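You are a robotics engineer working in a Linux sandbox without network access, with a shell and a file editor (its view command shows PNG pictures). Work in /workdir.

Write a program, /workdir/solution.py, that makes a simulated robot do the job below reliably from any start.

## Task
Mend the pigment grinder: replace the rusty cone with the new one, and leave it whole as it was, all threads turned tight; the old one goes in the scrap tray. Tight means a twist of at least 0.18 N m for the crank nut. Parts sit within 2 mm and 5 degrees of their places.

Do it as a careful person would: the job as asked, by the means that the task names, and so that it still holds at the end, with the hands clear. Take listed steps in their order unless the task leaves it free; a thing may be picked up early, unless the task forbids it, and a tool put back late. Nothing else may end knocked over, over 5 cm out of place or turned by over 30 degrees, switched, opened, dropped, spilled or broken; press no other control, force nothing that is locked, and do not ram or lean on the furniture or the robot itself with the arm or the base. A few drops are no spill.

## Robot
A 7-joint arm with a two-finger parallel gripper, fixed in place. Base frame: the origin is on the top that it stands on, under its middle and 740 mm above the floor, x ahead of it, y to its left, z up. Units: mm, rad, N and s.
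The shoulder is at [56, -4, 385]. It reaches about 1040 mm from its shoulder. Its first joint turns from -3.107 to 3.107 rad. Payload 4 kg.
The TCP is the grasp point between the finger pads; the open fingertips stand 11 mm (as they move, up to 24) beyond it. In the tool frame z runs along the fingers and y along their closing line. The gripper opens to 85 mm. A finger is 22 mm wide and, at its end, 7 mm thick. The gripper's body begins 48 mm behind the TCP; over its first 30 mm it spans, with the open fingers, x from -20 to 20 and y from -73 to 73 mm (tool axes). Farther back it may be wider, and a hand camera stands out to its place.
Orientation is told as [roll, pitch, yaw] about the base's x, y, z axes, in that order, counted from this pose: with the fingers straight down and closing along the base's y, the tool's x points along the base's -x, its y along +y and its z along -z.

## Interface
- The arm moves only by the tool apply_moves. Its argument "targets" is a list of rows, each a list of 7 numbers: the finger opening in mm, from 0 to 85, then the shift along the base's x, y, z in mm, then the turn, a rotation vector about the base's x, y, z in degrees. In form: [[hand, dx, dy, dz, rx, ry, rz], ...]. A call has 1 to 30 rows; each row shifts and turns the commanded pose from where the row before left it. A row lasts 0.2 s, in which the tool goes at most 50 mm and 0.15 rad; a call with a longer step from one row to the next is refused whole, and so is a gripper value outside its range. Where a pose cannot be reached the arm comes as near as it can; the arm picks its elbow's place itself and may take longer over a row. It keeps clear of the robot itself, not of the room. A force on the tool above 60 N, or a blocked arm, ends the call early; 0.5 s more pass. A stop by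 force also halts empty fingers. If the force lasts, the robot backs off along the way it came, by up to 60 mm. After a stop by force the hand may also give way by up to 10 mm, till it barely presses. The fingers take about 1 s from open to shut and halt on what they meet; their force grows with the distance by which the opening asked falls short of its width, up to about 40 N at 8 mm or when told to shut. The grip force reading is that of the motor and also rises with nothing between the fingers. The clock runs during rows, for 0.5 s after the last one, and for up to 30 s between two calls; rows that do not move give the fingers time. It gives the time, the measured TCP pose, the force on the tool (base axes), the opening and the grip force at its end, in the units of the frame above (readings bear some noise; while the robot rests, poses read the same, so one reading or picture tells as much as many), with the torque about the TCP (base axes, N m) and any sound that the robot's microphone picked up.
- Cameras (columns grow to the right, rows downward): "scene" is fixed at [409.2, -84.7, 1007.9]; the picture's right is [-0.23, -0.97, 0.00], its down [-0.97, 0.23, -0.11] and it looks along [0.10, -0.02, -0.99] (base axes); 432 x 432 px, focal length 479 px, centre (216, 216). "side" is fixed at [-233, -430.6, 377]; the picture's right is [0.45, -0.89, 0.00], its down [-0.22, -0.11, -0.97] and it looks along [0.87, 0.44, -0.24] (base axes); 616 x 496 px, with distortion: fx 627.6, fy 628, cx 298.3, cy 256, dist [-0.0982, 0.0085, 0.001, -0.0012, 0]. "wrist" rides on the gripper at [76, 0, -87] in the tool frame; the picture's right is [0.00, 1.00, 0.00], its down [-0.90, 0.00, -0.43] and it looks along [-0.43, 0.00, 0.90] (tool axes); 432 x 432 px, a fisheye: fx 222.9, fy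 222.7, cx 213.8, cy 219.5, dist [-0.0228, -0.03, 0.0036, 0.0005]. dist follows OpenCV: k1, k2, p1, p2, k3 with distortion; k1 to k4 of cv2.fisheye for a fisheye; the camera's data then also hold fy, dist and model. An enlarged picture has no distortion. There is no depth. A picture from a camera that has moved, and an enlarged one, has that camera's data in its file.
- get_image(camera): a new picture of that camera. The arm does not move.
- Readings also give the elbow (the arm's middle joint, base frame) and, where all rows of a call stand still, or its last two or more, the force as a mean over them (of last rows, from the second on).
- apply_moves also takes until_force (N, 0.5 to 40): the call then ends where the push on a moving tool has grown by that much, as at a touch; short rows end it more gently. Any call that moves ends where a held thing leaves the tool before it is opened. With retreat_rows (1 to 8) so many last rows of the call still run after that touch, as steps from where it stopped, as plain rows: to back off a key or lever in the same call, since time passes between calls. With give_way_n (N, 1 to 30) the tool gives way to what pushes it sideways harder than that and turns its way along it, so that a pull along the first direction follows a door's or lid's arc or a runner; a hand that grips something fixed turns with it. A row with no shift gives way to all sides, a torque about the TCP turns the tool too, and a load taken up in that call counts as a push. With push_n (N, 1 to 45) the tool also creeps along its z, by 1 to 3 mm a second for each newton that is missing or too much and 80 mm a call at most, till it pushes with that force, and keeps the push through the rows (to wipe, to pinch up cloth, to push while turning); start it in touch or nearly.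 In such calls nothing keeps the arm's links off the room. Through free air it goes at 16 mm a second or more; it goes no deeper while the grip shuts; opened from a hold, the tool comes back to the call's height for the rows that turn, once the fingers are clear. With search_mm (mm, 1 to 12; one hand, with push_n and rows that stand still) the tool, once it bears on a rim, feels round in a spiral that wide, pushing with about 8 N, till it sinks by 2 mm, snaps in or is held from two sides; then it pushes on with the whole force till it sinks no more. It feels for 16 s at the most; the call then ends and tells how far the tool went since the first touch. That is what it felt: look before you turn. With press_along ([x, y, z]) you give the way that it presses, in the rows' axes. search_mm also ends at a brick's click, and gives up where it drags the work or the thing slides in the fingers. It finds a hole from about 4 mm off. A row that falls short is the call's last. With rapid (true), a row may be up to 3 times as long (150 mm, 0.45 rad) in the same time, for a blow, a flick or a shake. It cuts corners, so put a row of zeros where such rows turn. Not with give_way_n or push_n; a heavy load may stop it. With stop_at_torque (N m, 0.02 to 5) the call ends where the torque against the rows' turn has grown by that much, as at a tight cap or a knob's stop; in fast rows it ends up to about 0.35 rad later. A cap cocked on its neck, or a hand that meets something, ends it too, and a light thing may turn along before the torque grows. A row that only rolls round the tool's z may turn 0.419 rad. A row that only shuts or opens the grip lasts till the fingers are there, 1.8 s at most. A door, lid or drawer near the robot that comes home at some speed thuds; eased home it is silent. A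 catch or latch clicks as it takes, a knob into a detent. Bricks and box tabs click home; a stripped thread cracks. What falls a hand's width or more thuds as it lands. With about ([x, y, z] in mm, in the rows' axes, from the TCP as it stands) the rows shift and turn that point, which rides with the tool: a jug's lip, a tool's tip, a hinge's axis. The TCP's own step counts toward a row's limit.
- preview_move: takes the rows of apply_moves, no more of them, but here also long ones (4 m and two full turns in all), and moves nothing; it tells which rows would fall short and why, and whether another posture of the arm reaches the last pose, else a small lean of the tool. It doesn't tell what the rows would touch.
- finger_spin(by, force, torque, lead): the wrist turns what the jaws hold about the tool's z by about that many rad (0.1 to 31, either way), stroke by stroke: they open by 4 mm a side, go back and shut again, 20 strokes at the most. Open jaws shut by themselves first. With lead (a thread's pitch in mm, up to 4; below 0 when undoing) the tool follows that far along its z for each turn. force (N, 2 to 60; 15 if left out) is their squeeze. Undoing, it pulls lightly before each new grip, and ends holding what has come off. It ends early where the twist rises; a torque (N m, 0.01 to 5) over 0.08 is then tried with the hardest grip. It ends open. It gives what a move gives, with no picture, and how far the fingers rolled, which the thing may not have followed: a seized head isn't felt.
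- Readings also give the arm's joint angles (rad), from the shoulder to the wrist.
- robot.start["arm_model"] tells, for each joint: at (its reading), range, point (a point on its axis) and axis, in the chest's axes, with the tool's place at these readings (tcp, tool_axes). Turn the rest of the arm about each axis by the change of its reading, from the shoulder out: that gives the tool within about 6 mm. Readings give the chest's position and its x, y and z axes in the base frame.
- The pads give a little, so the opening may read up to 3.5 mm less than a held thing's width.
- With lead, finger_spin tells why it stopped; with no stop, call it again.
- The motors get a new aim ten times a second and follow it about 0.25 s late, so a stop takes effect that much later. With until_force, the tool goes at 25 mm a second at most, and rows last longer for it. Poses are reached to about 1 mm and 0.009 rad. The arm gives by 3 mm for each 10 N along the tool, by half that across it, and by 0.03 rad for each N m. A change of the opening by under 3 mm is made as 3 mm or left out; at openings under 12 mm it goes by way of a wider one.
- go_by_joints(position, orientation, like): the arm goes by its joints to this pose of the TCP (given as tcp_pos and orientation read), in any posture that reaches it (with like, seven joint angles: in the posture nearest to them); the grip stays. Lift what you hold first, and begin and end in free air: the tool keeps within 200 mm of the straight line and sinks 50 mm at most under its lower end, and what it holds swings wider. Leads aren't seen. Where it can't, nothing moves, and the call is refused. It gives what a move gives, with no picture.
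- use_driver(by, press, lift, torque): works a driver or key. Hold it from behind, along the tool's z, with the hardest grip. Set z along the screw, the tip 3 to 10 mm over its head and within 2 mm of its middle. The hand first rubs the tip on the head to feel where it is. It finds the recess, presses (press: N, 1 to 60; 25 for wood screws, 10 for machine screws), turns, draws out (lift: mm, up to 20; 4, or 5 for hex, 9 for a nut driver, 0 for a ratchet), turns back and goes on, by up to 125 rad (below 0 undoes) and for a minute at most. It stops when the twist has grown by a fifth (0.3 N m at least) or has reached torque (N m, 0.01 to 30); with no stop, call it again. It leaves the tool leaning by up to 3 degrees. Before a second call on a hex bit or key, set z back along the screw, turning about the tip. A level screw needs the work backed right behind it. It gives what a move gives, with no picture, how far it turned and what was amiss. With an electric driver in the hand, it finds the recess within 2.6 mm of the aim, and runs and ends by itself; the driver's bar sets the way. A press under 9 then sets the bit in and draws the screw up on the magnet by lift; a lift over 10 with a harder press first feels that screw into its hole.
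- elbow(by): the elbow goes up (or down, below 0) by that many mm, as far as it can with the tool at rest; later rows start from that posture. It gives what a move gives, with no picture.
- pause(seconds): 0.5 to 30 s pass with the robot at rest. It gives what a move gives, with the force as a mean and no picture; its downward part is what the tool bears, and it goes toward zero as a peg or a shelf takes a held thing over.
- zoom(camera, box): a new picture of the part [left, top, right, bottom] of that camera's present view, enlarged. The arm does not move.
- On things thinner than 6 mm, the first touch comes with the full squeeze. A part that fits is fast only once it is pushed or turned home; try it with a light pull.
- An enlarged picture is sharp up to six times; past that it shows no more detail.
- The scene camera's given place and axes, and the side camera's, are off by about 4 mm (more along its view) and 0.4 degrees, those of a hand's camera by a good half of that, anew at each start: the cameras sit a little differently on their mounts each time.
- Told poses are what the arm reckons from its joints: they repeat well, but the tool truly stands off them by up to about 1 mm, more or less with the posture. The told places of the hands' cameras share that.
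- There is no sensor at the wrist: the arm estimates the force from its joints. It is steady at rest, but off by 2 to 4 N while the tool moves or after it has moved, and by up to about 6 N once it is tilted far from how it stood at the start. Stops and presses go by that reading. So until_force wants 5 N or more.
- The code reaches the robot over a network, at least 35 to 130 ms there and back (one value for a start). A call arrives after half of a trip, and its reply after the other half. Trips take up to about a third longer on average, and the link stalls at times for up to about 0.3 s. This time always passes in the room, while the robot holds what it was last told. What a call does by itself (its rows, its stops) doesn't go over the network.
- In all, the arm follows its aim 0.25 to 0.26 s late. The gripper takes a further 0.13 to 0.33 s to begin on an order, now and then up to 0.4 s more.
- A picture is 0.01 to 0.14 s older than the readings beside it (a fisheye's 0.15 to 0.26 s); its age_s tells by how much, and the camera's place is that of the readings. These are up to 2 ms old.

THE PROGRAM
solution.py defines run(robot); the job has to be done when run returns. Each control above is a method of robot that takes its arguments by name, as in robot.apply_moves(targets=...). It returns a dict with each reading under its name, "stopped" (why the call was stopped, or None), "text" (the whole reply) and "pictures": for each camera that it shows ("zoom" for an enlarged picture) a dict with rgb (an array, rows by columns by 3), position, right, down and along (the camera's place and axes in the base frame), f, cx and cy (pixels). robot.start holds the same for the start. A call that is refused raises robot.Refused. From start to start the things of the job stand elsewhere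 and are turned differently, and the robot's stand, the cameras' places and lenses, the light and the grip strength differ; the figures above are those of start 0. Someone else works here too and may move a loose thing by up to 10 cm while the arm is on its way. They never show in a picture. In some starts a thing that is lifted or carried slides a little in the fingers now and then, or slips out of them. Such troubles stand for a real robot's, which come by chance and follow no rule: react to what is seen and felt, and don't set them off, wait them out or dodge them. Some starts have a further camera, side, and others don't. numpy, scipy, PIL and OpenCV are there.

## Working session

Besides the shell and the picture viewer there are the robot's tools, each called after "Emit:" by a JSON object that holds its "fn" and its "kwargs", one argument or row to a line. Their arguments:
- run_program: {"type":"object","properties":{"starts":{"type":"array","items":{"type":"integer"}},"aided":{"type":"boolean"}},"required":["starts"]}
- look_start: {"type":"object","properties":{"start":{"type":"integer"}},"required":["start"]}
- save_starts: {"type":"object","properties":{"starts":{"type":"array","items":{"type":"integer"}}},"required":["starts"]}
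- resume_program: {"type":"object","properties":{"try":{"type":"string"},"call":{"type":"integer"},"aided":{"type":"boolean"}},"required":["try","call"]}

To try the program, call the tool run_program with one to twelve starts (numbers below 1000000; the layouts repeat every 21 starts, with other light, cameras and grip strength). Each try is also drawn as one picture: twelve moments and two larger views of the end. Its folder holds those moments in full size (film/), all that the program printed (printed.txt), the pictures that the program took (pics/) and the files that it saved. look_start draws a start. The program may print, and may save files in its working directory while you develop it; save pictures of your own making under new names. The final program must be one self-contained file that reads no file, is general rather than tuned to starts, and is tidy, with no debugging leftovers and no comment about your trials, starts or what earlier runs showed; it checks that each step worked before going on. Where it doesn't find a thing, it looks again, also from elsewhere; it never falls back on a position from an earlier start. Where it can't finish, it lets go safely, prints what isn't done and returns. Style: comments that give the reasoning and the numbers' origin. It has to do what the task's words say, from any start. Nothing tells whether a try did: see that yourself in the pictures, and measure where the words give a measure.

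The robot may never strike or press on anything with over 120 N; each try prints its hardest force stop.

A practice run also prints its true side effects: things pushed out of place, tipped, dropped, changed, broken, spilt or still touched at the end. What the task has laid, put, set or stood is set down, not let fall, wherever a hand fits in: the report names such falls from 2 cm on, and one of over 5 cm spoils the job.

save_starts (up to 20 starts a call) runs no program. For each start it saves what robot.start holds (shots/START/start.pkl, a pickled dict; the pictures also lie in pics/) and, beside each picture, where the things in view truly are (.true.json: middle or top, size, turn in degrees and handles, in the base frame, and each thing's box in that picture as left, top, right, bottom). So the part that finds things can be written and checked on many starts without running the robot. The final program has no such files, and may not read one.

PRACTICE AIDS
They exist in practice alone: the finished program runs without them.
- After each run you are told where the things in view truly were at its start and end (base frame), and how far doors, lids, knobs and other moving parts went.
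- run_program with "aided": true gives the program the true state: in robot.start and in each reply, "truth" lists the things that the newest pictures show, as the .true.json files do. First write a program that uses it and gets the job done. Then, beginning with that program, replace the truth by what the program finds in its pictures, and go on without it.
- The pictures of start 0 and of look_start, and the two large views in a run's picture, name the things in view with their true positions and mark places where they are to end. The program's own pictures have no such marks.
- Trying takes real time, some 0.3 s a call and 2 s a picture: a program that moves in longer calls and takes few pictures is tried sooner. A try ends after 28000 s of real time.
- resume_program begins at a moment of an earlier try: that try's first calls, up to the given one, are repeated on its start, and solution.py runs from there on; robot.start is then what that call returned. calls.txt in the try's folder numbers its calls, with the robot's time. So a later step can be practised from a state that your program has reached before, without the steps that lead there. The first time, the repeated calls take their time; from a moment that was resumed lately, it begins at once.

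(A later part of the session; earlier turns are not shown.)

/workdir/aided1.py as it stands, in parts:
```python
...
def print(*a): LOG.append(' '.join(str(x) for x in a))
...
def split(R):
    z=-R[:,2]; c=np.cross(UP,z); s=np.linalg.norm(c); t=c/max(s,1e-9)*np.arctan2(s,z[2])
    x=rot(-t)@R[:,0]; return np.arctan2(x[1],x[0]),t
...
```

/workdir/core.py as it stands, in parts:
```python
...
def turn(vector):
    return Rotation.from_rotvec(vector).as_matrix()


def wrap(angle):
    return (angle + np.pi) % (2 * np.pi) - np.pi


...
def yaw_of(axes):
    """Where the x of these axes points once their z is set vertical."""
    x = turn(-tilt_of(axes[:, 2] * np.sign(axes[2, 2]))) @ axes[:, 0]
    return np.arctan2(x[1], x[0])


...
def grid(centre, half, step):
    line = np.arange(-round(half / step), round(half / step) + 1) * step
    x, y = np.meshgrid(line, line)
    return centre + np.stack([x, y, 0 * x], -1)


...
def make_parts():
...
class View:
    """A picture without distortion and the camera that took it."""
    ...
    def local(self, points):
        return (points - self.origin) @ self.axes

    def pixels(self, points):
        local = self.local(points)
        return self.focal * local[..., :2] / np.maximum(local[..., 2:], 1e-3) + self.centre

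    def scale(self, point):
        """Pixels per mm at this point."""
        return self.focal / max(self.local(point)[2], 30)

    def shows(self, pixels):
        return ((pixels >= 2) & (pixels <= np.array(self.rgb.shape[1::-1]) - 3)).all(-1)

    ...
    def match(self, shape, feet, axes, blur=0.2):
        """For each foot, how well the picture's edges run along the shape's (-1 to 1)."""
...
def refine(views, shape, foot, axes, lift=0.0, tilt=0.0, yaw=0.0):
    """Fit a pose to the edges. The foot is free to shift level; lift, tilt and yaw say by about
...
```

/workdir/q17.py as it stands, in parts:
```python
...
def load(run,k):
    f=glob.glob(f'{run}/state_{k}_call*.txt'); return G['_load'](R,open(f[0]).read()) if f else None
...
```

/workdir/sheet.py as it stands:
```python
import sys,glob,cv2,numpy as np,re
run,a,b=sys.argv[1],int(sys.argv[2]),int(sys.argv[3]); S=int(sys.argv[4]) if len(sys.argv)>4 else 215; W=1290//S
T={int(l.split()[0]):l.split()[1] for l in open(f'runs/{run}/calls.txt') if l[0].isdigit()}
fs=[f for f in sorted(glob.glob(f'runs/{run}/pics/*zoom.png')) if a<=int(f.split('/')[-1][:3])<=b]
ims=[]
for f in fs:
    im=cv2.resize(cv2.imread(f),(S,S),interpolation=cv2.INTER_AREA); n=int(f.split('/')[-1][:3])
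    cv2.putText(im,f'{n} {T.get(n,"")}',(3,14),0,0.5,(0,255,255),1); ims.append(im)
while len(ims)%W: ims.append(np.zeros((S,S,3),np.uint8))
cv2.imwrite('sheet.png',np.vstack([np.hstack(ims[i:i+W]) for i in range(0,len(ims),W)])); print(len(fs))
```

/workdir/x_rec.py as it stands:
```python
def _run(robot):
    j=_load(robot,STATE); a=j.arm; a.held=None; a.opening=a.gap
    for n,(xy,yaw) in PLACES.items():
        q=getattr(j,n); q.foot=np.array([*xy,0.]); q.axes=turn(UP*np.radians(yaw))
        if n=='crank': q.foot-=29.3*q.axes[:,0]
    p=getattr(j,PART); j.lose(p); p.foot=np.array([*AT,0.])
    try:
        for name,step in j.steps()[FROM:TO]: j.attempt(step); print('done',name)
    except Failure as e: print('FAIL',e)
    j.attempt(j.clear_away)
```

View /workdir/A.png

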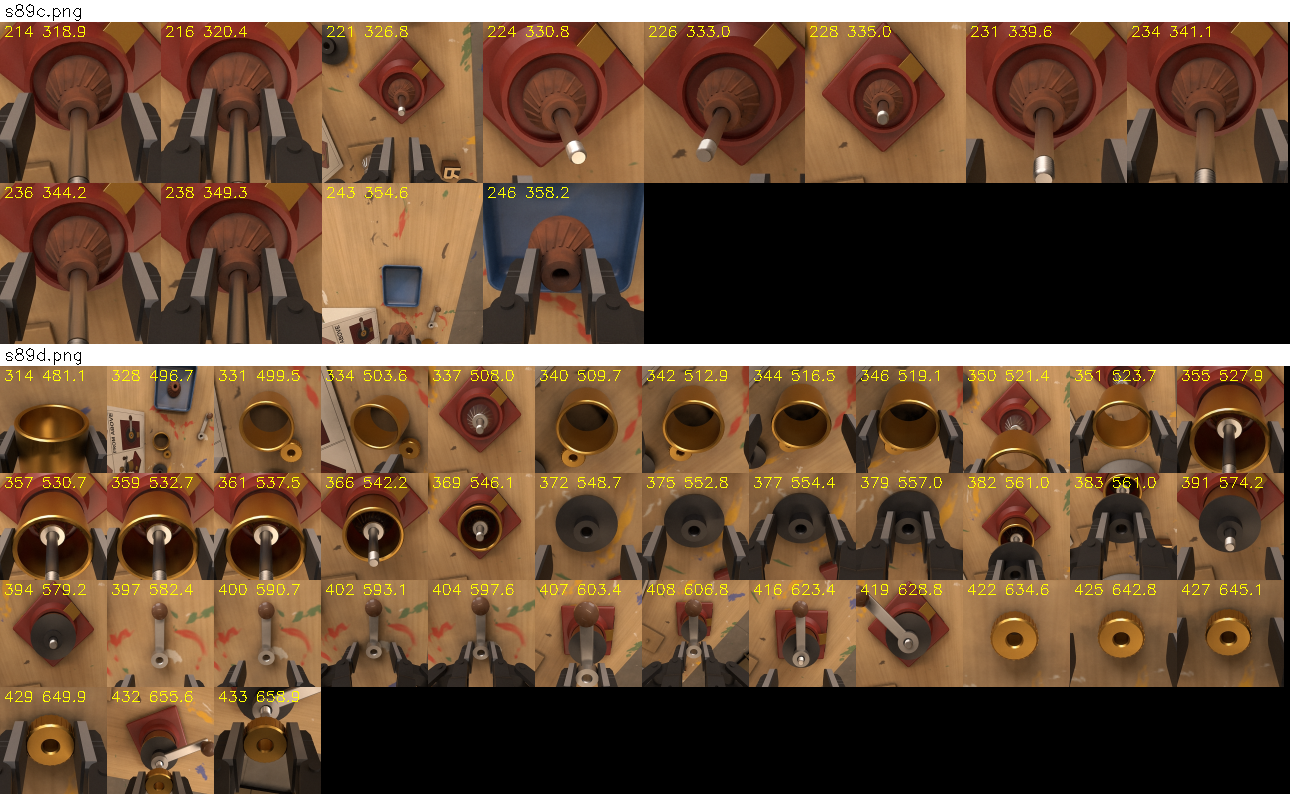

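View /workdir/B.png

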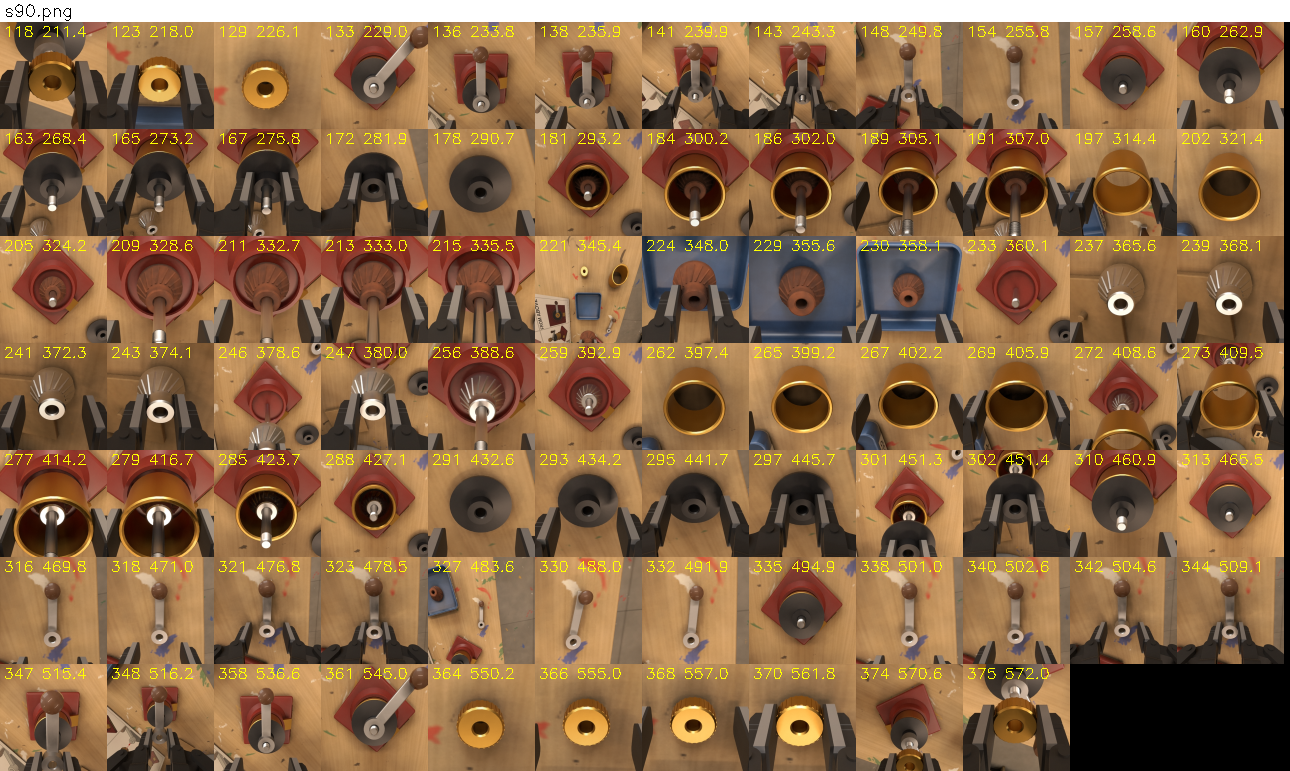

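View /workdir/C.png

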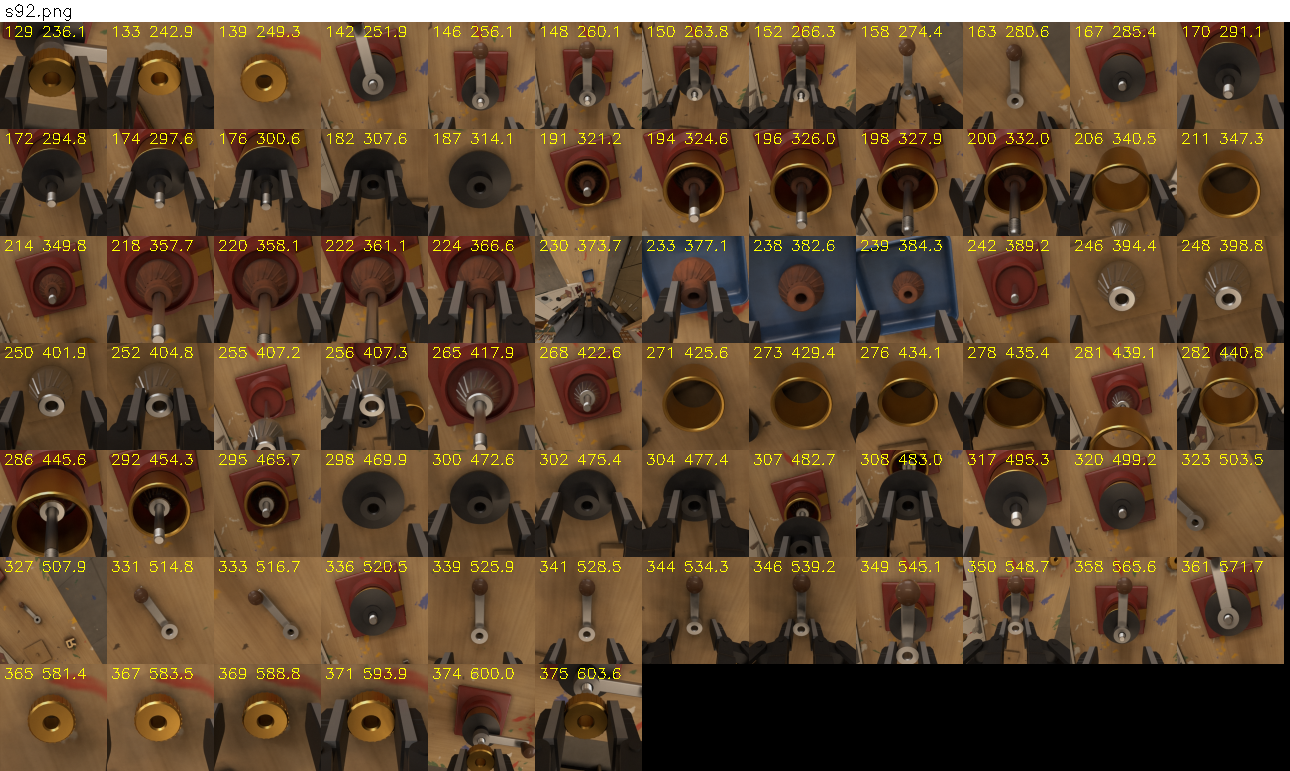

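View /workdir/D.png

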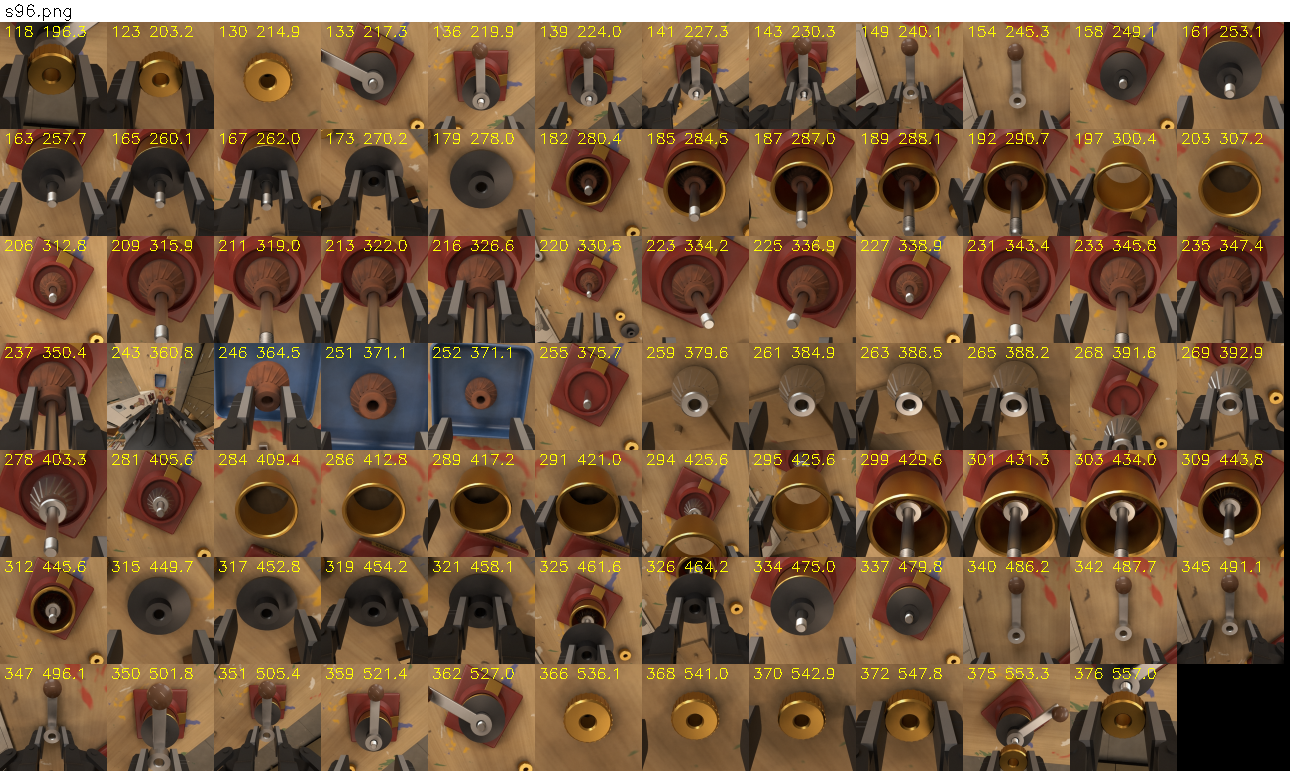

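View /workdir/E.png

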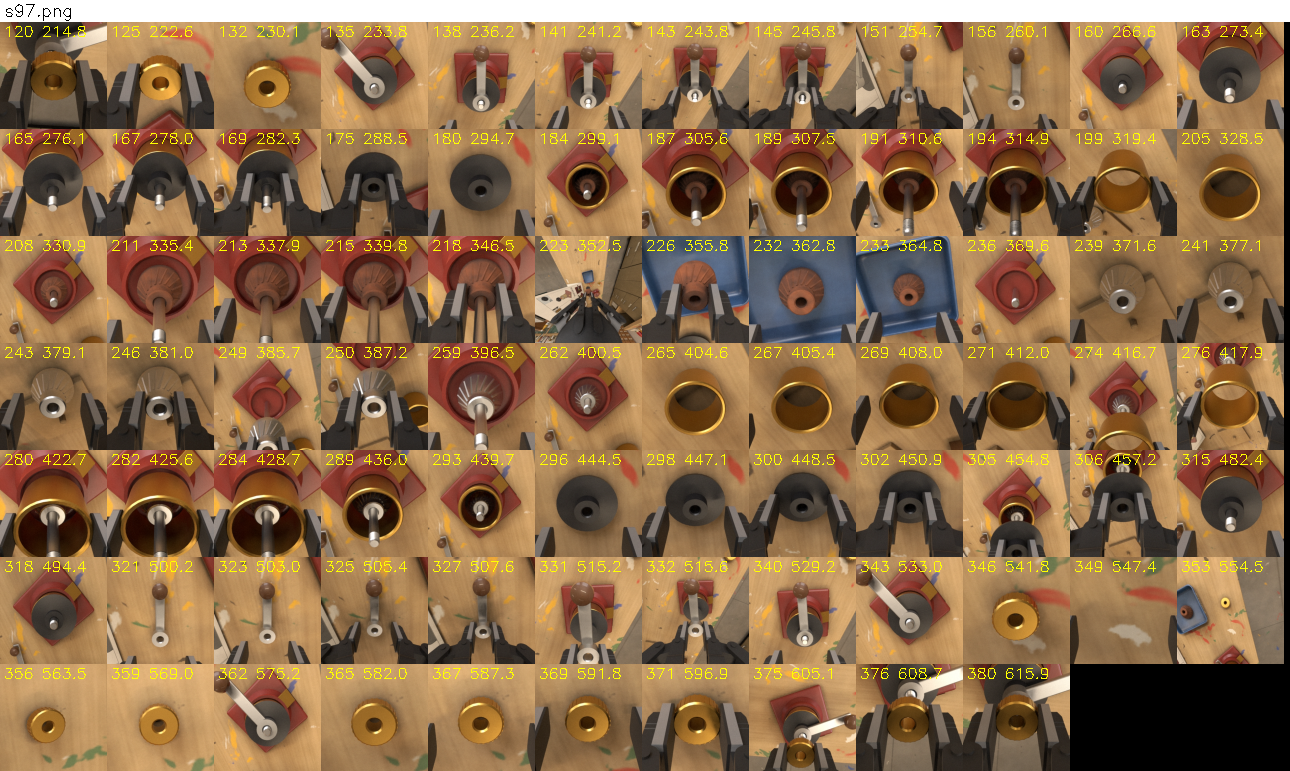

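```bash
cd /workdir; cat dat.py | head -60; ls runs/054_start93/pics | head -20; cat runs/054_start93/pics/$(ls runs/054_start93/pics | grep json | sed -n 6p); ls runs/054_start93/film; python sheet.py 054_start93 1 400 107; cat mk.sh mkx.py | head -60
```

```text
import pickle,glob,cv2,numpy as np
def load(f):
    d=pickle.load(open(f,'rb')); d['rgb']=cv2.imdecode(d['rgb'],1); d['file']=f; return d
def mont(ims,cols,out='pics/a.png',S=None,labels=None):
    o=[]
    for k,i in enumerate(ims):
        i=np.ascontiguousarray(i[...,::-1]) if i.ndim==3 else cv2.cvtColor(i,cv2.COLOR_GRAY2BGR)
        if S: 
            f=S/max(i.shape[:2]); i=cv2.resize(i,None,fx=f,fy=f,interpolation=cv2.INTER_AREA if f<1 else cv2.INTER_CUBIC); c=np.zeros((S,S,3),np.uint8); c[:i.shape[0],:i.shape[1]]=i[:S,:S]; i=c
        if labels: cv2.putText(i,labels[k],(3,12),0,0.42,(0,255,255),1)
        o.append(i)
    while len(o)%cols: o.append(o[0]*0)
    cv2.imwrite(out,np.vstack([np.hstack(o[i:i+cols]) for i in range(0,len(o),cols)]))
def lab(f): return f.replace('runs/','').replace('_start','s').replace('.pkl','')
000_scene.json
000_scene.png
000_side.json
000_side.png
000_wrist.json
000_wrist.png
002_zoom.json
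002_zoom.png
005_zoom.json
005_zoom.png
007_zoom.json
007_zoom.png
009_zoom.json
009_zoom.png
012_zoom.json
012_zoom.png
014_zoom.json
014_zoom.png
017_zoom.json
017_zoom.png
{"position": [358.7, 395.5, 426.3], "right": [0.7968, -0.6043, 0.0016], "down": [-0.5461, -0.7191, 0.4299], "along": [-0.2586, -0.3433, -0.9029], "f": 692.7, "cx": 215.2, "cy": 521.0, "age_s": 0.259}00_0s.png
01_25s.png
02_57s.png
03_81s.png
04_109s.png
05_139s.png
06_188s.png
07_234s.png
08_294s.png
09_366s.png
10_479s.png
11_592s.png
90
#!/bin/bash
# dev build: core + harness (+ extra lines from $1)
cat core.py tail.py > solution.py; [ -n "$1" ] && echo -e "$1" >> solution.py; python -c "import solution" 
import sys
run,k,x=sys.argv[1:4]
import glob
f=glob.glob(f'runs/{run}/state_{k}_call*.txt')[0]
open('solution.py','w').write(open('core.py').read()+open('tail.py').read()+"STATE='%s'\n"%open(f).read()+open(x).read())
print(f)
```

View /workdir/sheet.png

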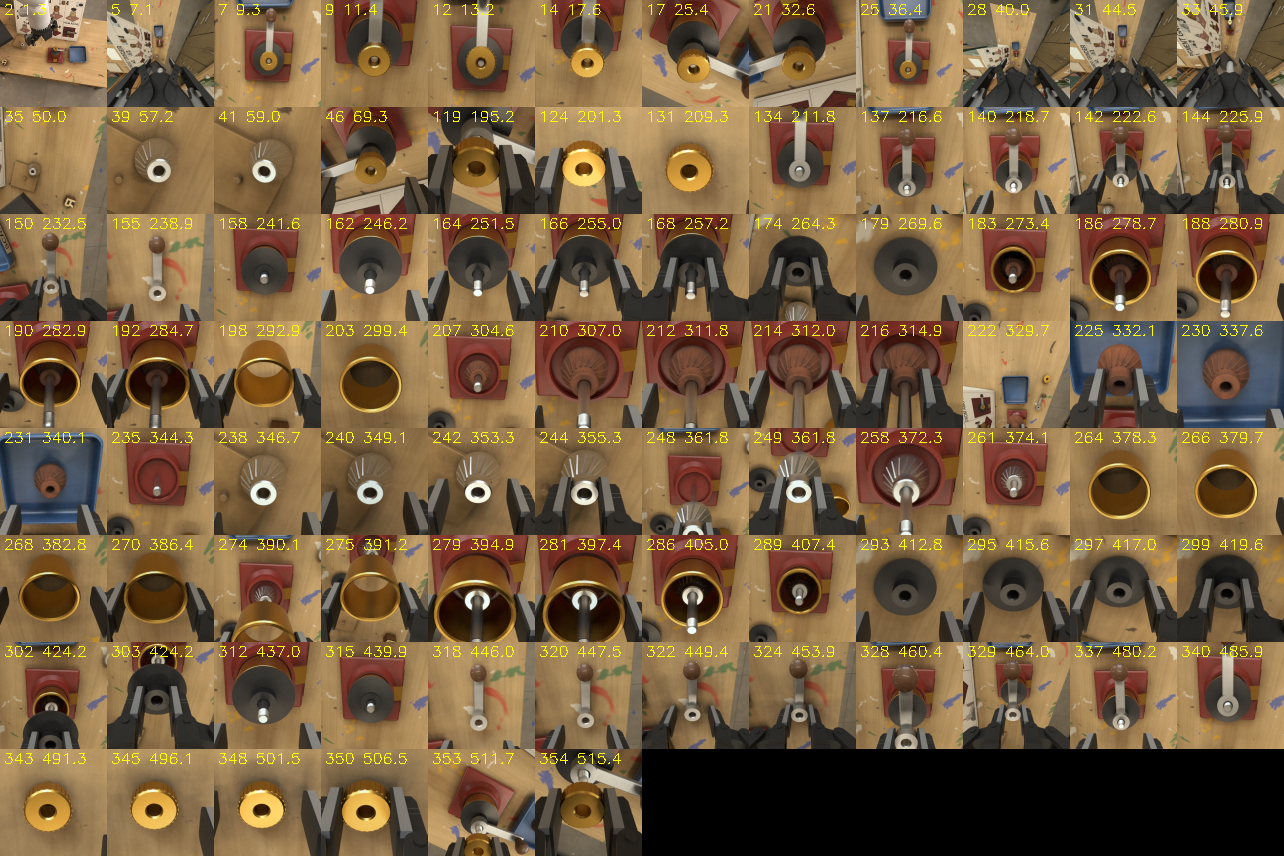

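```bash
cd /workdir; tail -25 runs/054_start93/calls.txt; ls runs/054_start93/pics | tail -8; ls runs/054_start93/pics/*zoom.png | wc -l; grep -c zoom runs/054_start93/calls.txt; cmp runs/054_start93/solution.py solution.py && echo same; tail -22 runs/054_start89/calls.txt;  ls runs/054_start89/pics | tail -4
```

```text
348 501.5 s apply_moves
349 505.1 s apply_moves
350 506.5 s apply_moves
351 510.0 s apply_moves
352 511.0 s apply_moves
353 511.7 s apply_moves
354 515.4 s apply_moves
355 516.7 s apply_moves
356 520.2 s apply_moves
357 521.3 s apply_moves
358 522.0 s apply_moves
359 525.7 s apply_moves
360 527.0 s apply_moves
361 530.5 s apply_moves
362 557.5 s finger_spin
363 570.0 s finger_spin
364 582.4 s finger_spin
365 583.5 s apply_moves
366 584.2 s apply_moves
367 585.2 s apply_moves
368 586.7 s apply_moves
369 586.8 s zoom
370 588.1 s apply_moves
371 588.2 s zoom
372 592.0 s apply_moves
353_zoom.json
353_zoom.png
354_zoom.json
354_zoom.png
414_zoom.json
414_zoom.png
417_zoom.json
417_zoom.png
92
92
same
425 642.8 s apply_moves
426 644.4 s apply_moves
427 645.1 s apply_moves
428 648.5 s apply_moves
429 649.9 s apply_moves
430 653.2 s apply_moves
431 654.8 s apply_moves
432 655.6 s apply_moves
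433 658.9 s apply_moves
434 660.3 s apply_moves
435 663.6 s apply_moves
436 689.9 s finger_spin
437 702.4 s finger_spin
438 715.0 s finger_spin
439 716.0 s apply_moves
440 716.8 s apply_moves
441 717.7 s apply_moves
442 720.8 s apply_moves
443 720.8 s zoom
444 722.2 s apply_moves
445 722.2 s zoom
446 725.1 s apply_moves
493_zoom.json
493_zoom.png
495_zoom.json
495_zoom.png
```

```bash
cd /workdir; grep zoom runs/054_start93/calls.txt | awk '{printf $1" "}'; echo; ls runs/054_start93/pics/*zoom.png | sed 's/.*\///; s/_zoom.png//' | tr '\n' ' '; echo; sed -n 1,50p runs/054_start93/calls.txt | tr '\n' ';'
```

```text
2 4 6 8 10 12 14 17 20 23 25 27 29 32 34 38 96 100 106 109 112 114 116 118 123 128 131 134 136 138 140 145 150 153 156 158 160 162 167 172 175 178 180 182 184 189 192 197 198 201 204 206 208 210 213 214 222 225 228 230 232 234 237 238 242 244 249 252 255 257 259 261 264 265 273 276 279 281 283 285 288 289 297 300 303 305 307 309 312 313 369 371 
002 005 007 009 012 014 017 021 025 028 031 033 035 039 041 046 119 124 131 134 137 140 142 144 150 155 158 162 164 166 168 174 179 183 186 188 190 192 198 203 207 210 212 214 216 222 225 230 231 235 238 240 242 244 248 249 258 261 264 266 268 270 274 275 279 281 286 289 293 295 297 299 302 303 312 315 318 320 322 324 328 329 337 340 343 345 348 350 353 354 414 417 
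1 1.3 s apply_moves;2 1.3 s zoom;3 5.8 s apply_moves;4 5.9 s zoom;5 7.1 s apply_moves;6 7.1 s zoom;7 9.3 s apply_moves;8 9.4 s zoom;9 11.4 s apply_moves;10 11.4 s zoom;11 13.2 s apply_moves;12 13.2 s zoom;13 17.5 s apply_moves;14 17.6 s zoom;15 24.6 s apply_moves;16 25.4 s apply_moves;17 25.4 s zoom;18 27.1 s apply_moves;19 31.0 s apply_moves;20 31.0 s zoom;21 32.6 s apply_moves;22 34.5 s apply_moves;23 34.5 s zoom;24 36.3 s apply_moves;25 36.4 s zoom;26 38.1 s apply_moves;27 38.2 s zoom;28 40.0 s apply_moves;29 40.0 s zoom;30 42.6 s apply_moves;31 44.5 s apply_moves;32 44.6 s zoom;33 45.9 s apply_moves;34 46.0 s zoom;35 50.0 s apply_moves;36 53.8 s apply_moves;37 54.9 s apply_moves;38 55.0 s zoom;39 57.2 s apply_moves;40 58.3 s apply_moves;41 59.0 s apply_moves;42 60.4 s apply_moves;43 64.0 s apply_moves;44 65.2 s apply_moves;45 65.9 s apply_moves;46 69.3 s apply_moves;47 70.5 s apply_moves;48 74.1 s apply_moves;49 75.2 s apply_moves;50 75.9 s apply_moves;
```

Emit:
{"fn": "save_starts", "kwargs": {
  "starts": [86,87,88,89,90,91,92,93,94,95,96,97]
}}

```text
shots/86: start.pkl, pics/000_scene.true.json, pics/000_wrist.true.json, pics/000_side.true.json
shots/87: start.pkl, pics/000_scene.true.json, pics/000_wrist.true.json, pics/000_side.true.json
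shots/88: start.pkl, pics/000_scene.true.json, pics/000_wrist.true.json, pics/000_side.true.json
shots/89: start.pkl, pics/000_scene.true.json, pics/000_wrist.true.json, pics/000_side.true.json
shots/90: start.pkl, pics/000_scene.true.json, pics/000_wrist.true.json, pics/000_side.true.json
shots/91: start.pkl, pics/000_scene.true.json, pics/000_wrist.true.json, pics/000_side.true.json
shots/92: start.pkl, pics/000_scene.true.json, pics/000_wrist.true.json, pics/000_side.true.json
shots/93: start.pkl, pics/000_scene.true.json, pics/000_wrist.true.json, pics/000_side.true.json
shots/94: start.pkl, pics/000_scene.true.json, pics/000_wrist.true.json, pics/000_side.true.json
shots/95: start.pkl, pics/000_scene.true.json, pics/000_wrist.true.json, pics/000_side.true.json
shots/96: start.pkl, pics/000_scene.true.json, pics/000_wrist.true.json, pics/000_side.true.json
shots/97: start.pkl, pics/000_scene.true.json, pics/000_wrist.true.json, pics/000_side.true.json
```

```bash
cd /workdir; python -c "
import json
d=json.load(open('shots/93/pics/000_scene.true.json'))
print(json.dumps(d)[:2500])"
```

```text
{"time_s": 0.0, "things": [{"name": "pigment grinder", "centre": [353.0, 379.0, 65.0], "size": [104.0, 104.0, 129.0], "yaw": 50.0, "tilt": 0, "foot_top_z": [0.0, 129.0], "box": [190, 192, 256, 256]}, {"name": "new cone", "centre": [174.0, 240.0, 25.0], "size": [40.0, 40.0, 34.0], "yaw": -136.0, "tilt": 0, "foot_top_z": [8.0, 42.0], "box": [81, 174, 105, 198]}, {"name": "grinder hopper", "centre": [353.0, 379.0, 68.0], "size": [56.0, 56.0, 44.0], "yaw": 50.0, "tilt": 0, "foot_top_z": [46.0, 90.0], "box": [206, 210, 243, 232]}, {"name": "hopper cover", "centre": [353.0, 379.0, 95.0], "size": [56.0, 56.0, 22.0], "yaw": 50.0, "tilt": 0, "foot_top_z": [84.0, 106.0], "box": [206, 190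, 243, 224]}, {"name": "grinder crank", "centre": [372.0, 401.0, 121.0], "size": [81.0, 23.0, 30.0], "yaw": 50.0, "tilt": 0, "foot_top_z": [106.0, 136.0], "box": [217, 194, 273, 210]}, {"name": "crank nut", "centre": [353.0, 379.0, 128.0], "size": [28.0, 28.0, 17.0], "yaw": 50.0, "tilt": 0, "foot_top_z": [120.0, 137.0], "box": [215, 187, 235, 208]}, {"name": "scrap", "top": [435.0, 499.0, 4.0], "size": [104.0, 104.0], "yaw": 54.0}, {"name": "grinder leaflet", "centre": [143.0, 476.0, 133.0], "size": [420.0, 193.0, 265.0], "yaw": 45.0, "tilt": 0, "foot_top_z": [0.0, 265.0], "box": [55, 0, 348, 167]}, {"name": "scrap tray", "centre": [435.0, 499.0, 13.0], "size": [110.0, 110.0, 26.0], "yaw": 54.0, "tilt": 0, "foot_top_z": [0.0, 26.0], "box": [278, 186, 350, 254]}, {"name": "spares board", "centre": [134.0, 239.0, 9.0], "size": [80.0, 80.0, 17.0], "yaw": 33.0, "tilt": 0, "foot_top_z": [0.0, 17.0], "box": [49, 143, 105, 200]}, {"name": "letter r block", "centre": [199.0, 83.0, 12.0], "size": [30.0, 34.0, 23.0], "yaw": 31.0, "tilt": 0, "foot_top_z": [0.0, 23.0], "box": [4, 238, 34, 267]}]}
```

```bash
cd /workdir; cat > q21.py <<'E'
import json,glob,cv2,numpy as np,sys
import core as S
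from multiprocessing import Pool
def load(f):
    d=json.load(open(f[:-4]+'.json')); d['rgb']=cv2.imread(f)[...,::-1]
    return S.View(d,hand=(np.array([0,0,5000.]),np.eye(3),85))
def one(a):
    run,s=a
    T={t['name']:t for f in glob.glob(f'shots/{s}/pics/*.true.json') for t in json.load(open(f))['things']}
    sp=np.array(T['crank nut']['centre'])*S.FLAT; y0=np.radians(T['grinder crank']['yaw'])
    crank=S.make_parts()[4]; out=[]
    for f in sorted(glob.glob(f'runs/{run}_start{s}/pics/*zoom.png'))[1:]:
        v=load(f); foot=sp+S.UP*106
        if v.scale(foot)<1.5 or v.local(foot)[2]<30: continue
        ax=S.turn(S.UP*y0)
        if not v.shows(v.pixels(foot+ax[:,0]*35)) or not v.shows(v.pixels(foot)): continue
        best=(0,)
        for dy in np.arange(-0.12,0.121,0.02):
            a2=S.turn(S.UP*(y0+dy)); feet=S.grid(foot,4,0.8).reshape(-1,3)
            sc=v.match(crank.shape,feet,a2,0.6)
            if sc.max()>best[0]: best=(sc.max(),feet[sc.argmax()],a2)
        if best[0]<0.35: continue
        ft,a2=S.refine([v],crank.shape,best[1],best[2],yaw=0.05)
        m=v.match(crank.lever,ft,a2,0.4)[0]
        if m>0.5: out.append(f"{f.split('/')[-1][:3]}:{np.degrees(S.wrap(S.yaw_of(a2)-y0)):+.1f}")
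    return s,' '.join(out)
with Pool(4) as p:
    for r in p.imap(one,[(sys.argv[1],s) for s in range(int(sys.argv[2]),int(sys.argv[3])+1)]): print(*r)
E
nproc; time python q21.py 054 86 97
```

```text
2
86 007:+0.4 009:-1.6 011:-0.6 016:+0.3 024:-0.3 133:-0.6 137:-0.1 139:-0.1 141:-0.2 143:-0.4 340:+0.1 343:-0.3 356:+1.4
87 007:-0.1 009:+0.4 012:-1.5 017:-0.1 025:-0.3 133:-0.2 136:+0.4 139:+0.3 141:+1.0 143:+0.2 340:-1.2 343:-1.7 356:-0.7 418:-1.9 420:-3.7
88 007:+0.6 010:-0.6 012:+0.2 017:-1.2 025:-0.7 133:-0.1 136:+0.6 139:+1.2 336:-0.2 340:-0.2 352:+1.1
89 007:+0.2 009:-0.8 012:-0.1 025:-0.9 035:-0.0 134:-0.6 137:-0.7 140:+0.4 142:+0.2 144:+0.5 416:+1.0 419:+0.7 432:+1.7 493:+2.3 495:+0.0
90 007:+0.1 009:+2.2 012:-0.2 025:+0.6 035:-0.4 133:+0.8 138:-0.5 141:-0.6 143:+0.9 361:+0.8
91 007:-0.4 012:+0.1 025:-0.2 135:+0.1 340:+1.5 343:+1.2
92 007:+0.7 009:+2.1 012:+0.4 025:+0.7 142:+0.9 146:+0.8 148:+1.1 150:+0.4 358:-1.1 361:-1.0 374:+0.6 375:+0.7
93 007:+0.5 012:-0.5 025:-0.3 134:+0.2 137:+0.1 140:+0.6 337:+1.9 340:+2.2 353:+3.9 354:+4.1
94 007:+0.2 009:-0.3 012:-1.3 014:-0.5 025:-0.9 136:-0.6 140:-0.7 142:-0.2 144:-0.4 146:+0.6 337:+0.5 340:+0.5 353:+1.8
95 007:+0.0 009:-0.6 012:-0.5 014:-0.6 025:-1.5 035:-1.2 045:+0.9 132:+0.7 140:+0.5 142:-0.5 335:-2.1 338:-0.5 412:+0.4
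96 007:+1.6 011:+0.1 016:-0.4 024:+0.2 136:+0.4 139:+0.6 359:-2.9 362:-3.4 375:-2.2
97 007:-0.9 009:-0.7 012:-0.1 014:+1.5 017:-1.2 025:-0.0 135:-1.0 138:-0.2 141:+0.3 143:-0.5 145:+0.4 340:+1.0 343:+0.6 362:+0.6 375:+2.0 376:+2.2 437:+2.1
real	1m34.752s
user	2m45.125s
sys	0m11.409s
```

```bash
cd /workdir; cat tail.py; cat mkr.sh mkstate.py; ls runs | tail -60 | tr '\n' ' '; ls runs/*/state_* | awk -F/ '{print $2}' | uniq -c | tail -40; sed -n 280,300p runs/054_start93/calls.txt; grep -n zoom runs/054_start96/calls.txt | tail -12
```

```text
# ======================================================================= DEV HARNESS
import pickle as _pk, sys as _sys, traceback as _tb, time as _time
_LOG=[]; _META=[]; _T={}; _S={'depth':0,'job':None,'clock':0,'last':{}}
_N={'rusty cone':'rusty cone','new cone':'new cone','hopper':'grinder hopper','cover':'hopper cover','crank':'grinder crank','nut':'crank nut'}
def _f(x):
    if isinstance(x,np.ndarray):
        if x.shape==(3,3): return 'R(%.1f,%.1f,y%.1f)'%(*np.degrees(tilt_of(x[:,2]*np.sign(x[2,2]))[:2]),np.degrees(yaw_of(x)))
        return '['+' '.join('%.1f'%v for v in x.ravel()[:9])+']'
    if isinstance(x,(list,tuple)): return '('+' '.join(_f(v) for v in x[:9])+')'
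    if isinstance(x,Part): return x.name
    if isinstance(x,(float,np.floating)): return '%.2f'%x
    if isinstance(x,View): return 'v%d'%getattr(x,'n',-1)
    return str(x)[:160]
def _log(*a): _LOG.append('%5.0f '%_S['clock']+' '*_S['depth']+' '.join(_f(x) for x in a))
def _true(p):
    t=_T.get(_N[p.name])
    if not t: return None
    c=np.array(t['centre']); c[2]=t['foot_top_z'][0] if t['tilt']<8 else c[2]-p.top/2
    if p.name=='crank': c-=29.3*way(np.radians(t['yaw']))
    return c
def _err(p):
    c=_true(p)
    if c is None or p.foot is None: return ''
    t=_T[_N[p.name]]; return 'err'+_f(p.foot-c)+' ttilt %s tyaw %s'%(t['tilt'],t['yaw'])
class _Robot:
    def __init__(s,r): s._r=r; s.start=r.start; s.Refused=r.Refused; s._n=0; s._note(r.start)
    def _note(s,rep):
        _S['clock']=rep.get('clock',_S['clock']) or _S['clock']
        for t in rep.get('truth',[]):
            o=_T.get(t['name']); _T[t['name']]=t; j=_S['job']; held=j and j.arm.held and _N[j.arm.held.name]
            if o and 'centre' in t and t['name']!=held and not (j and j.arm.gap<29 and t['name']=='crank nut') and t['name'] in list(_N.values())+['pigment grinder','spares board','letter r block','scrap tray','grinder leaflet'] and length(np.subtract(o['centre'],t['centre']))>2.5 and not (t['name']=='crank nut' and length(np.subtract(o['centre'],t['centre']))<4):
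                _log('!! MOVED',t['name'],o['centre'],o.get('yaw'),'->',t['centre'],t.get('yaw'),t.get('tilt'))
        extra=[l for l in rep['text'].split('\n') if l.strip() and not l.startswith(('clock','tcp_pos','orientation','force','mean force','wrist_t','finger_gap','grip_f','joint','elbow','chest')) and 'changed by as much' not in l]
        return extra
    def __getattr__(s,name):
        def call(**k):
            rep=getattr(s._r,name)(**k); s._n+=1; _S['q']=rep.get('joint angles'); extra=s._note(rep)
            if name=='zoom': _S['pic']=rep['pictures']['zoom']
            elif name=='pause': _log('.pause',rep['wrist_torque'][2],rep['force'])
            else:
                o={a:b for a,b in k.items() if a!='targets'}
                if o or [e for e in extra if 'stops so far' not in e] or VERBOSE: _log('.c%d'%s._n,len(k.get('targets',[])),' '.join(f'{a[:7]}={b}' for a,b in o.items()),rep['tcp_pos'],'F',rep['force'],'tz',rep['wrist_torque'][2],'gap',rep['finger_gap'],' | '.join(e[:110] for e in extra if 'stops so far' not in e).replace('; the commanded pose is now the measured one',''))
            return rep
        return call
VERBOSE=False
def _wrap(cls,name,after=None,before=False):
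    fn=getattr(cls,name)
    def w(self,*a,**k):
        if before: _log('>',name,*a,'q',_S.get('q') and [_S['q'][i] for i in (2,4,5,6)]); _S['depth']+=1
        try: r=fn(self,*a,**k)
        except (Mishap,Failure) as e:
            if not getattr(e,'told',0): e.told=1; _log('!! '+type(e).__name__,e)
            raise
        finally:
            if before: _S['depth']-=1
        if after: _log(name,*after(self,a,r))
        return r
    setattr(cls,name,w)
_look=Arm.look
def _look2(self,point,radius):
    v=_look(self,point,radius); v.n=len(_META); j=_S['job']; fr=_sys._getframe(1); tag=[]
    while fr and len(tag)<2:
        if fr.f_code.co_name not in ('w','look_down','<listcomp>'): tag.append(fr.f_code.co_name)
        fr=fr.f_back
    pic=_S['pic']
    _META.append(dict(pic,rgb=cv2.imencode('.png',pic['rgb'])[1],tag='.'.join(tag),p=self.position,R=self.axes,gap=self.gap,truth=dict(_T),held=self.held and self.held.name,cal=self.correction,wood=v.wood,point=point,
        parts={p.name:(p.foot,p.axes) for p in j.parts},spindle=j.spindle,stack=[p.name for p in j.stack],clock=_S['clock']))
    _S['view']=v; return v
Arm.look=_look2
def _sc(p): return _S['view'],_S['view'].match(p.shape,p.foot,p.axes,0.3)[0]
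def _gerr(j): return 'err'+_f((j.spindle-_T['pigment grinder']['centre'])*FLAT) if 'pigment grinder' in _T else ''
for _n in ('survey','park','scrap','fit','screw_on','unscrew','start_thread','find','find_tray','find_grinder','clear_away','find_on_spindle','follow_grinder','line_up_hopper','roll_over','take_fallen','grip_leaning','lay_on_back','stand_up'): _wrap(Job,_n,before=True)
_wrap(Job,'sight',lambda j,a,r:(a[0],r,*_sc(a[0]),a[0].foot,a[0].axes,_err(a[0])))
_ms=measure
def measure(views,part):
    r=_ms(views,part); _log('measure',type(part).__name__[:4],part,views[0],r,part.foot,part.axes,_err(part)); return r
_wrap(Job,'sight_held',lambda j,a,r:(j.arm.held,*_sc(j.arm.held),'grasp',j.arm.grasp[0],j.arm.held.axes,_err(j.arm.held)))
_wrap(Job,'sight_grinder',lambda j,a,r:(r,a[0],a[0].match(j.stack_shape(),j.spindle,UPRIGHT,0.4)[0],a[0].match(SPINDLE_TIP,j.spindle,UPRIGHT)[0],j.spindle,_gerr(j)))
_wrap(Job,'sight_base',lambda j,a,r:(r,_T.get('pigment grinder',{}).get('yaw')))
_wrap(Job,'calibrate',lambda j,a,r:(_S.setdefault('first',[_T.get(n,{}).get('yaw') for n in ('crank nut','grinder crank','pigment grinder')]),j.arm.correction[:3],np.degrees(j.arm.correction[3:])*10,j.spindle,_gerr(j)))
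_wrap(Job,'free_spot',lambda j,a,r:(a[0],r))
_wrap(Job,'leaning_spot',lambda j,a,r:(r,np.degrees(wrap(yaw_of(r[1])-j.arm.azimuth(r[0])))))
_wrap(Job,'straighten',lambda j,a,r:('q',_S['q']))
_wrap(Job,'lean_over',lambda j,a,r:('q',_S['q']))
_wrap(Job,'faces_chamfer',lambda j,a,r:(r,_S['view'],a[0]))
_wrap(Job,'lower',lambda j,a,r:(r,))
_wrap(Job,'nut_is_loose',lambda j,a,r:(r,j.arm.position,_T.get('crank nut',{}).get('foot_top_z')))
_wrap(Arm,'hold',lambda s,a,r:(a[0],s.grasp[0],'gap',s.gap))
_wrap(Arm,'tighten',lambda s,a,r:(r,[(_T.get(n,{}).get('foot_top_z',[0])[0],_T.get(n,{}).get('yaw')) for n in ('crank nut','grinder crank','pigment grinder')],_S.get('first')))
_fc=find_fallen
def find_fallen(view,part,feet):
    p=_fc(view,part,feet); sc=p and view.match(p.shape,p.foot,p.axes,0.3)[0]; _log('fallen ',view,sc,p and (p.foot,p.axes,p.roll,p.pinch),[_T[_N[part.name]][k] for k in('centre','tilt')] if _N[part.name] in _T else ''); return p
_init=Job.__init__
def _init2(self,robot): _init(self,robot); _S['job']=self
Job.__init__=_init2
_run=run
def run(robot):
    t=_time.process_time()
    try: _run(_Robot(robot))
    except Exception: _LOG.append(_tb.format_exc()); print(_LOG[-1][-200:])
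    finally:
        j=_S['job']; _log('END cpu',_time.process_time()-t,'tray',j.tray,'crank angle',np.degrees(j.crank.home),{n:(_T[n]['centre'],_T[n]['yaw'],_T[n]['tilt']) for n in ('pigment grinder','grinder crank') if n in _T})
        open('log.txt','w').write('\n'.join(_LOG)+'\n'); _pk.dump(_META,open('views.pkl','wb'))
        print('mishaps:',[l.split('!!')[1][8:50] for l in _LOG if '!! Mis' in l or 'MOVED grinder leaflet' in l][:6], 'leant' in ''.join(_LOG))
# ---- state for resuming
import zlib as _z, base64 as _b64
def _dump(j):
    d={k:v for k,v in j.__dict__.items() if k in('spindle','base_axes','tray','bad_spots','kept_free','board')}
    d['stack']=[p.name for p in j.stack]; d['parts']={p.name:{k:getattr(p,k) for k in('foot','axes','level','home','lost')} for p in j.parts}
    d['arm']={k:v for k,v in j.arm.__dict__.items() if k not in('robot','held','lens')}; d['held']=j.arm.held and j.arm.held.name
    d['lens']={k:(v if k!='rgb' else np.zeros((v.shape[0],1),np.uint8)) for k,v in j.arm.lens.items()}
    d['bench']=j.bench and (j.bench.cells[170,170],j.bench.to_edge.round().astype(np.int16),np.minimum(j.bench.to_thing,120).round().astype(np.int16))
    return d
def _load(robot,text):
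    d=_pk.loads(_z.decompress(_b64.b64decode(text))); j=Job.__new__(Job); j.robot=robot; j.arm=a=Arm.__new__(Arm); a.robot=robot
    a.__dict__.update(d['arm']); a.lens=d['lens']; a.read(robot.start)
    if length(a.aim-a.position)>5: a.aim,a.aim_axes=a.position,a.axes
    j.parts=make_parts(); j.rusty,j.new,j.hopper,j.cover,j.crank,j.nut=j.parts; by={p.name:p for p in j.parts}
    for n,s in d['parts'].items(): by[n].__dict__.update(s)
    a.held=by.get(d['held']); j.stack=[by[n] for n in d['stack']]
    for k in('spindle','base_axes','tray','bad_spots','kept_free'): setattr(j,k,d.get(k,[]))
    j.bench=None; j.board=d.get('board',j.new.foot if j.new not in j.stack else None)
    if d['bench']:
        j.bench=b=Bench.__new__(Bench); b.cells=grid(d['bench'][0],510,Bench.STEP); b.to_edge,b.to_thing=(x.astype(float) for x in d['bench'][1:])
    _S['job']=j; return j
_att=Job.attempt
def _att2(self,step):
    _S['k']=_S.get('k',-1)+1
    try: open('state_%d_call%d.txt'%(_S['k'],self.robot._n),'wb').write(_b64.b64encode(_z.compress(_pk.dumps(_dump(self)))))
    except Exception as e: _log('no state',e)
    return _att(self,step)
Job.attempt=_att2
#!/bin/bash
case $1 in
 nut) python mkx.py 046_start76 10 x_rec.py; echo "PART='nut'; AT=(278,631); PLACES={}; FROM=10; TO=11" >> solution.py;;
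 cover) python mkx.py 046_start83 8 x_rec.py; echo "PART='cover'; AT=(491,-28); PLACES={'crank':((727,-184),-16),'nut':((542,-181),0)}; FROM=8; TO=9" >> solution.py;;
 crank) python mkx.py 046_start80 2 x_rec.py; echo "PART='crank'; AT=(640,-60); PLACES={}; FROM=2; TO=3" >> solution.py;;
esac
import sys,pickle,zlib,base64,numpy as np,core as C
from vv import views
run,n=sys.argv[1],int(sys.argv[2]); st=pickle.load(open('shots/%s/start.pkl'%run.split('start')[1],'rb'))
class R: start=st
a=C.Arm(R); m=views(run)[n]; a.correction=m['cal']; a.wood=m['wood']; a.aim,a.aim_axes=m['p'],m['R']; a.opening=m['gap']
P=C.make_parts()
d=dict(spindle=m['spindle'],base_axes=C.turn(C.UP*np.radians(m['truth']['pigment grinder']['yaw'])),tray=np.array(m['truth']['scrap tray']['centre'])*C.FLAT,bad_spots=[],stack=m['stack'],held=None,
 parts={p.name:dict(foot=m['parts'][p.name][0],axes=m['parts'][p.name][1],level=p.seat,home=np.radians(m['truth']['pigment grinder']['yaw']),lost=False) for p in P},
 arm={k:v for k,v in a.__dict__.items() if k not in('robot','held','lens')},lens={k:(v if k!='rgb' else np.zeros((v.shape[0],1),np.uint8)) for k,v in a.lens.items()},
 bench=(m['spindle'],np.full((341,341),200,np.int16),np.full((341,341),100,np.int16)))
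print("STATE=%r"%base64.b64encode(zlib.compress(pickle.dumps(d))))
039_start69 040_start69 041_start1 041_start12 041_start2 041_start4 041_start7 041_start9 042_start0 043_start1 043_start12 043_start2 043_start4 043_start7 043_start9 044_start12 044_start15 044_start18 044_start3 044_start5 044_start8 045_start74 045_start75 045_start76 045_start77 045_start78 045_start79 045_start80 045_start81 045_start82 045_start83 045_start84 045_start85 046_start76 046_start80 046_start83 047_start83 048_start76 049_start0 049_start11 049_start8 050_start0 050_start11 050_start8 051_start11 051_start8 052_start80 053_start80 054_start86 054_start87 054_start88 054_start89 054_start90 054_start91 054_start92 054_start93 054_start94 054_start95 054_start96 054_start97       1 035_start0
      1 036_start13
      1 037_start0
     12 039_start20
     12 039_start43
      9 039_start69
      2 040_start69
     17 041_start1
     16 041_start12
      9 041_start2
      7 041_start4
     16 041_start7
      9 041_start9
      5 043_start1
     11 043_start12
      5 043_start2
     15 043_start4
      5 043_start7
      5 043_start9
      5 044_start12
      6 044_start15
      5 044_start18
     10 044_start3
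      5 044_start5
      5 044_start8
     12 046_start76
     12 046_start80
     12 046_start83
      2 047_start83
      2 048_start76
      1 049_start0
      1 049_start11
      1 049_start8
     19 050_start0
     19 050_start11
     10 050_start8
      4 051_start11
      7 051_start8
      2 052_start80
      2 053_start80
280 397.4 s apply_moves
281 397.4 s zoom
282 400.4 s apply_moves
283 400.4 s zoom
284 402.6 s apply_moves
285 402.6 s zoom
286 405.0 s apply_moves
287 406.9 s apply_moves
288 407.0 s zoom
289 407.4 s zoom
290 408.7 s apply_moves
291 409.9 s apply_moves
292 411.6 s apply_moves
293 412.8 s apply_moves
294 414.3 s apply_moves
295 415.6 s apply_moves
296 417.0 s apply_moves
297 417.0 s zoom
298 418.5 s apply_moves
299 419.6 s apply_moves
300 419.7 s zoom
310:310 443.8 s zoom
311:311 444.3 s zoom
319:319 454.2 s zoom
322:322 458.1 s zoom
325:325 461.6 s zoom
327:327 464.3 s zoom
329:329 466.4 s zoom
331:331 468.5 s zoom
334:334 475.0 s zoom
335:335 475.5 s zoom
391:391 629.7 s zoom
393:393 631.1 s zoom
```

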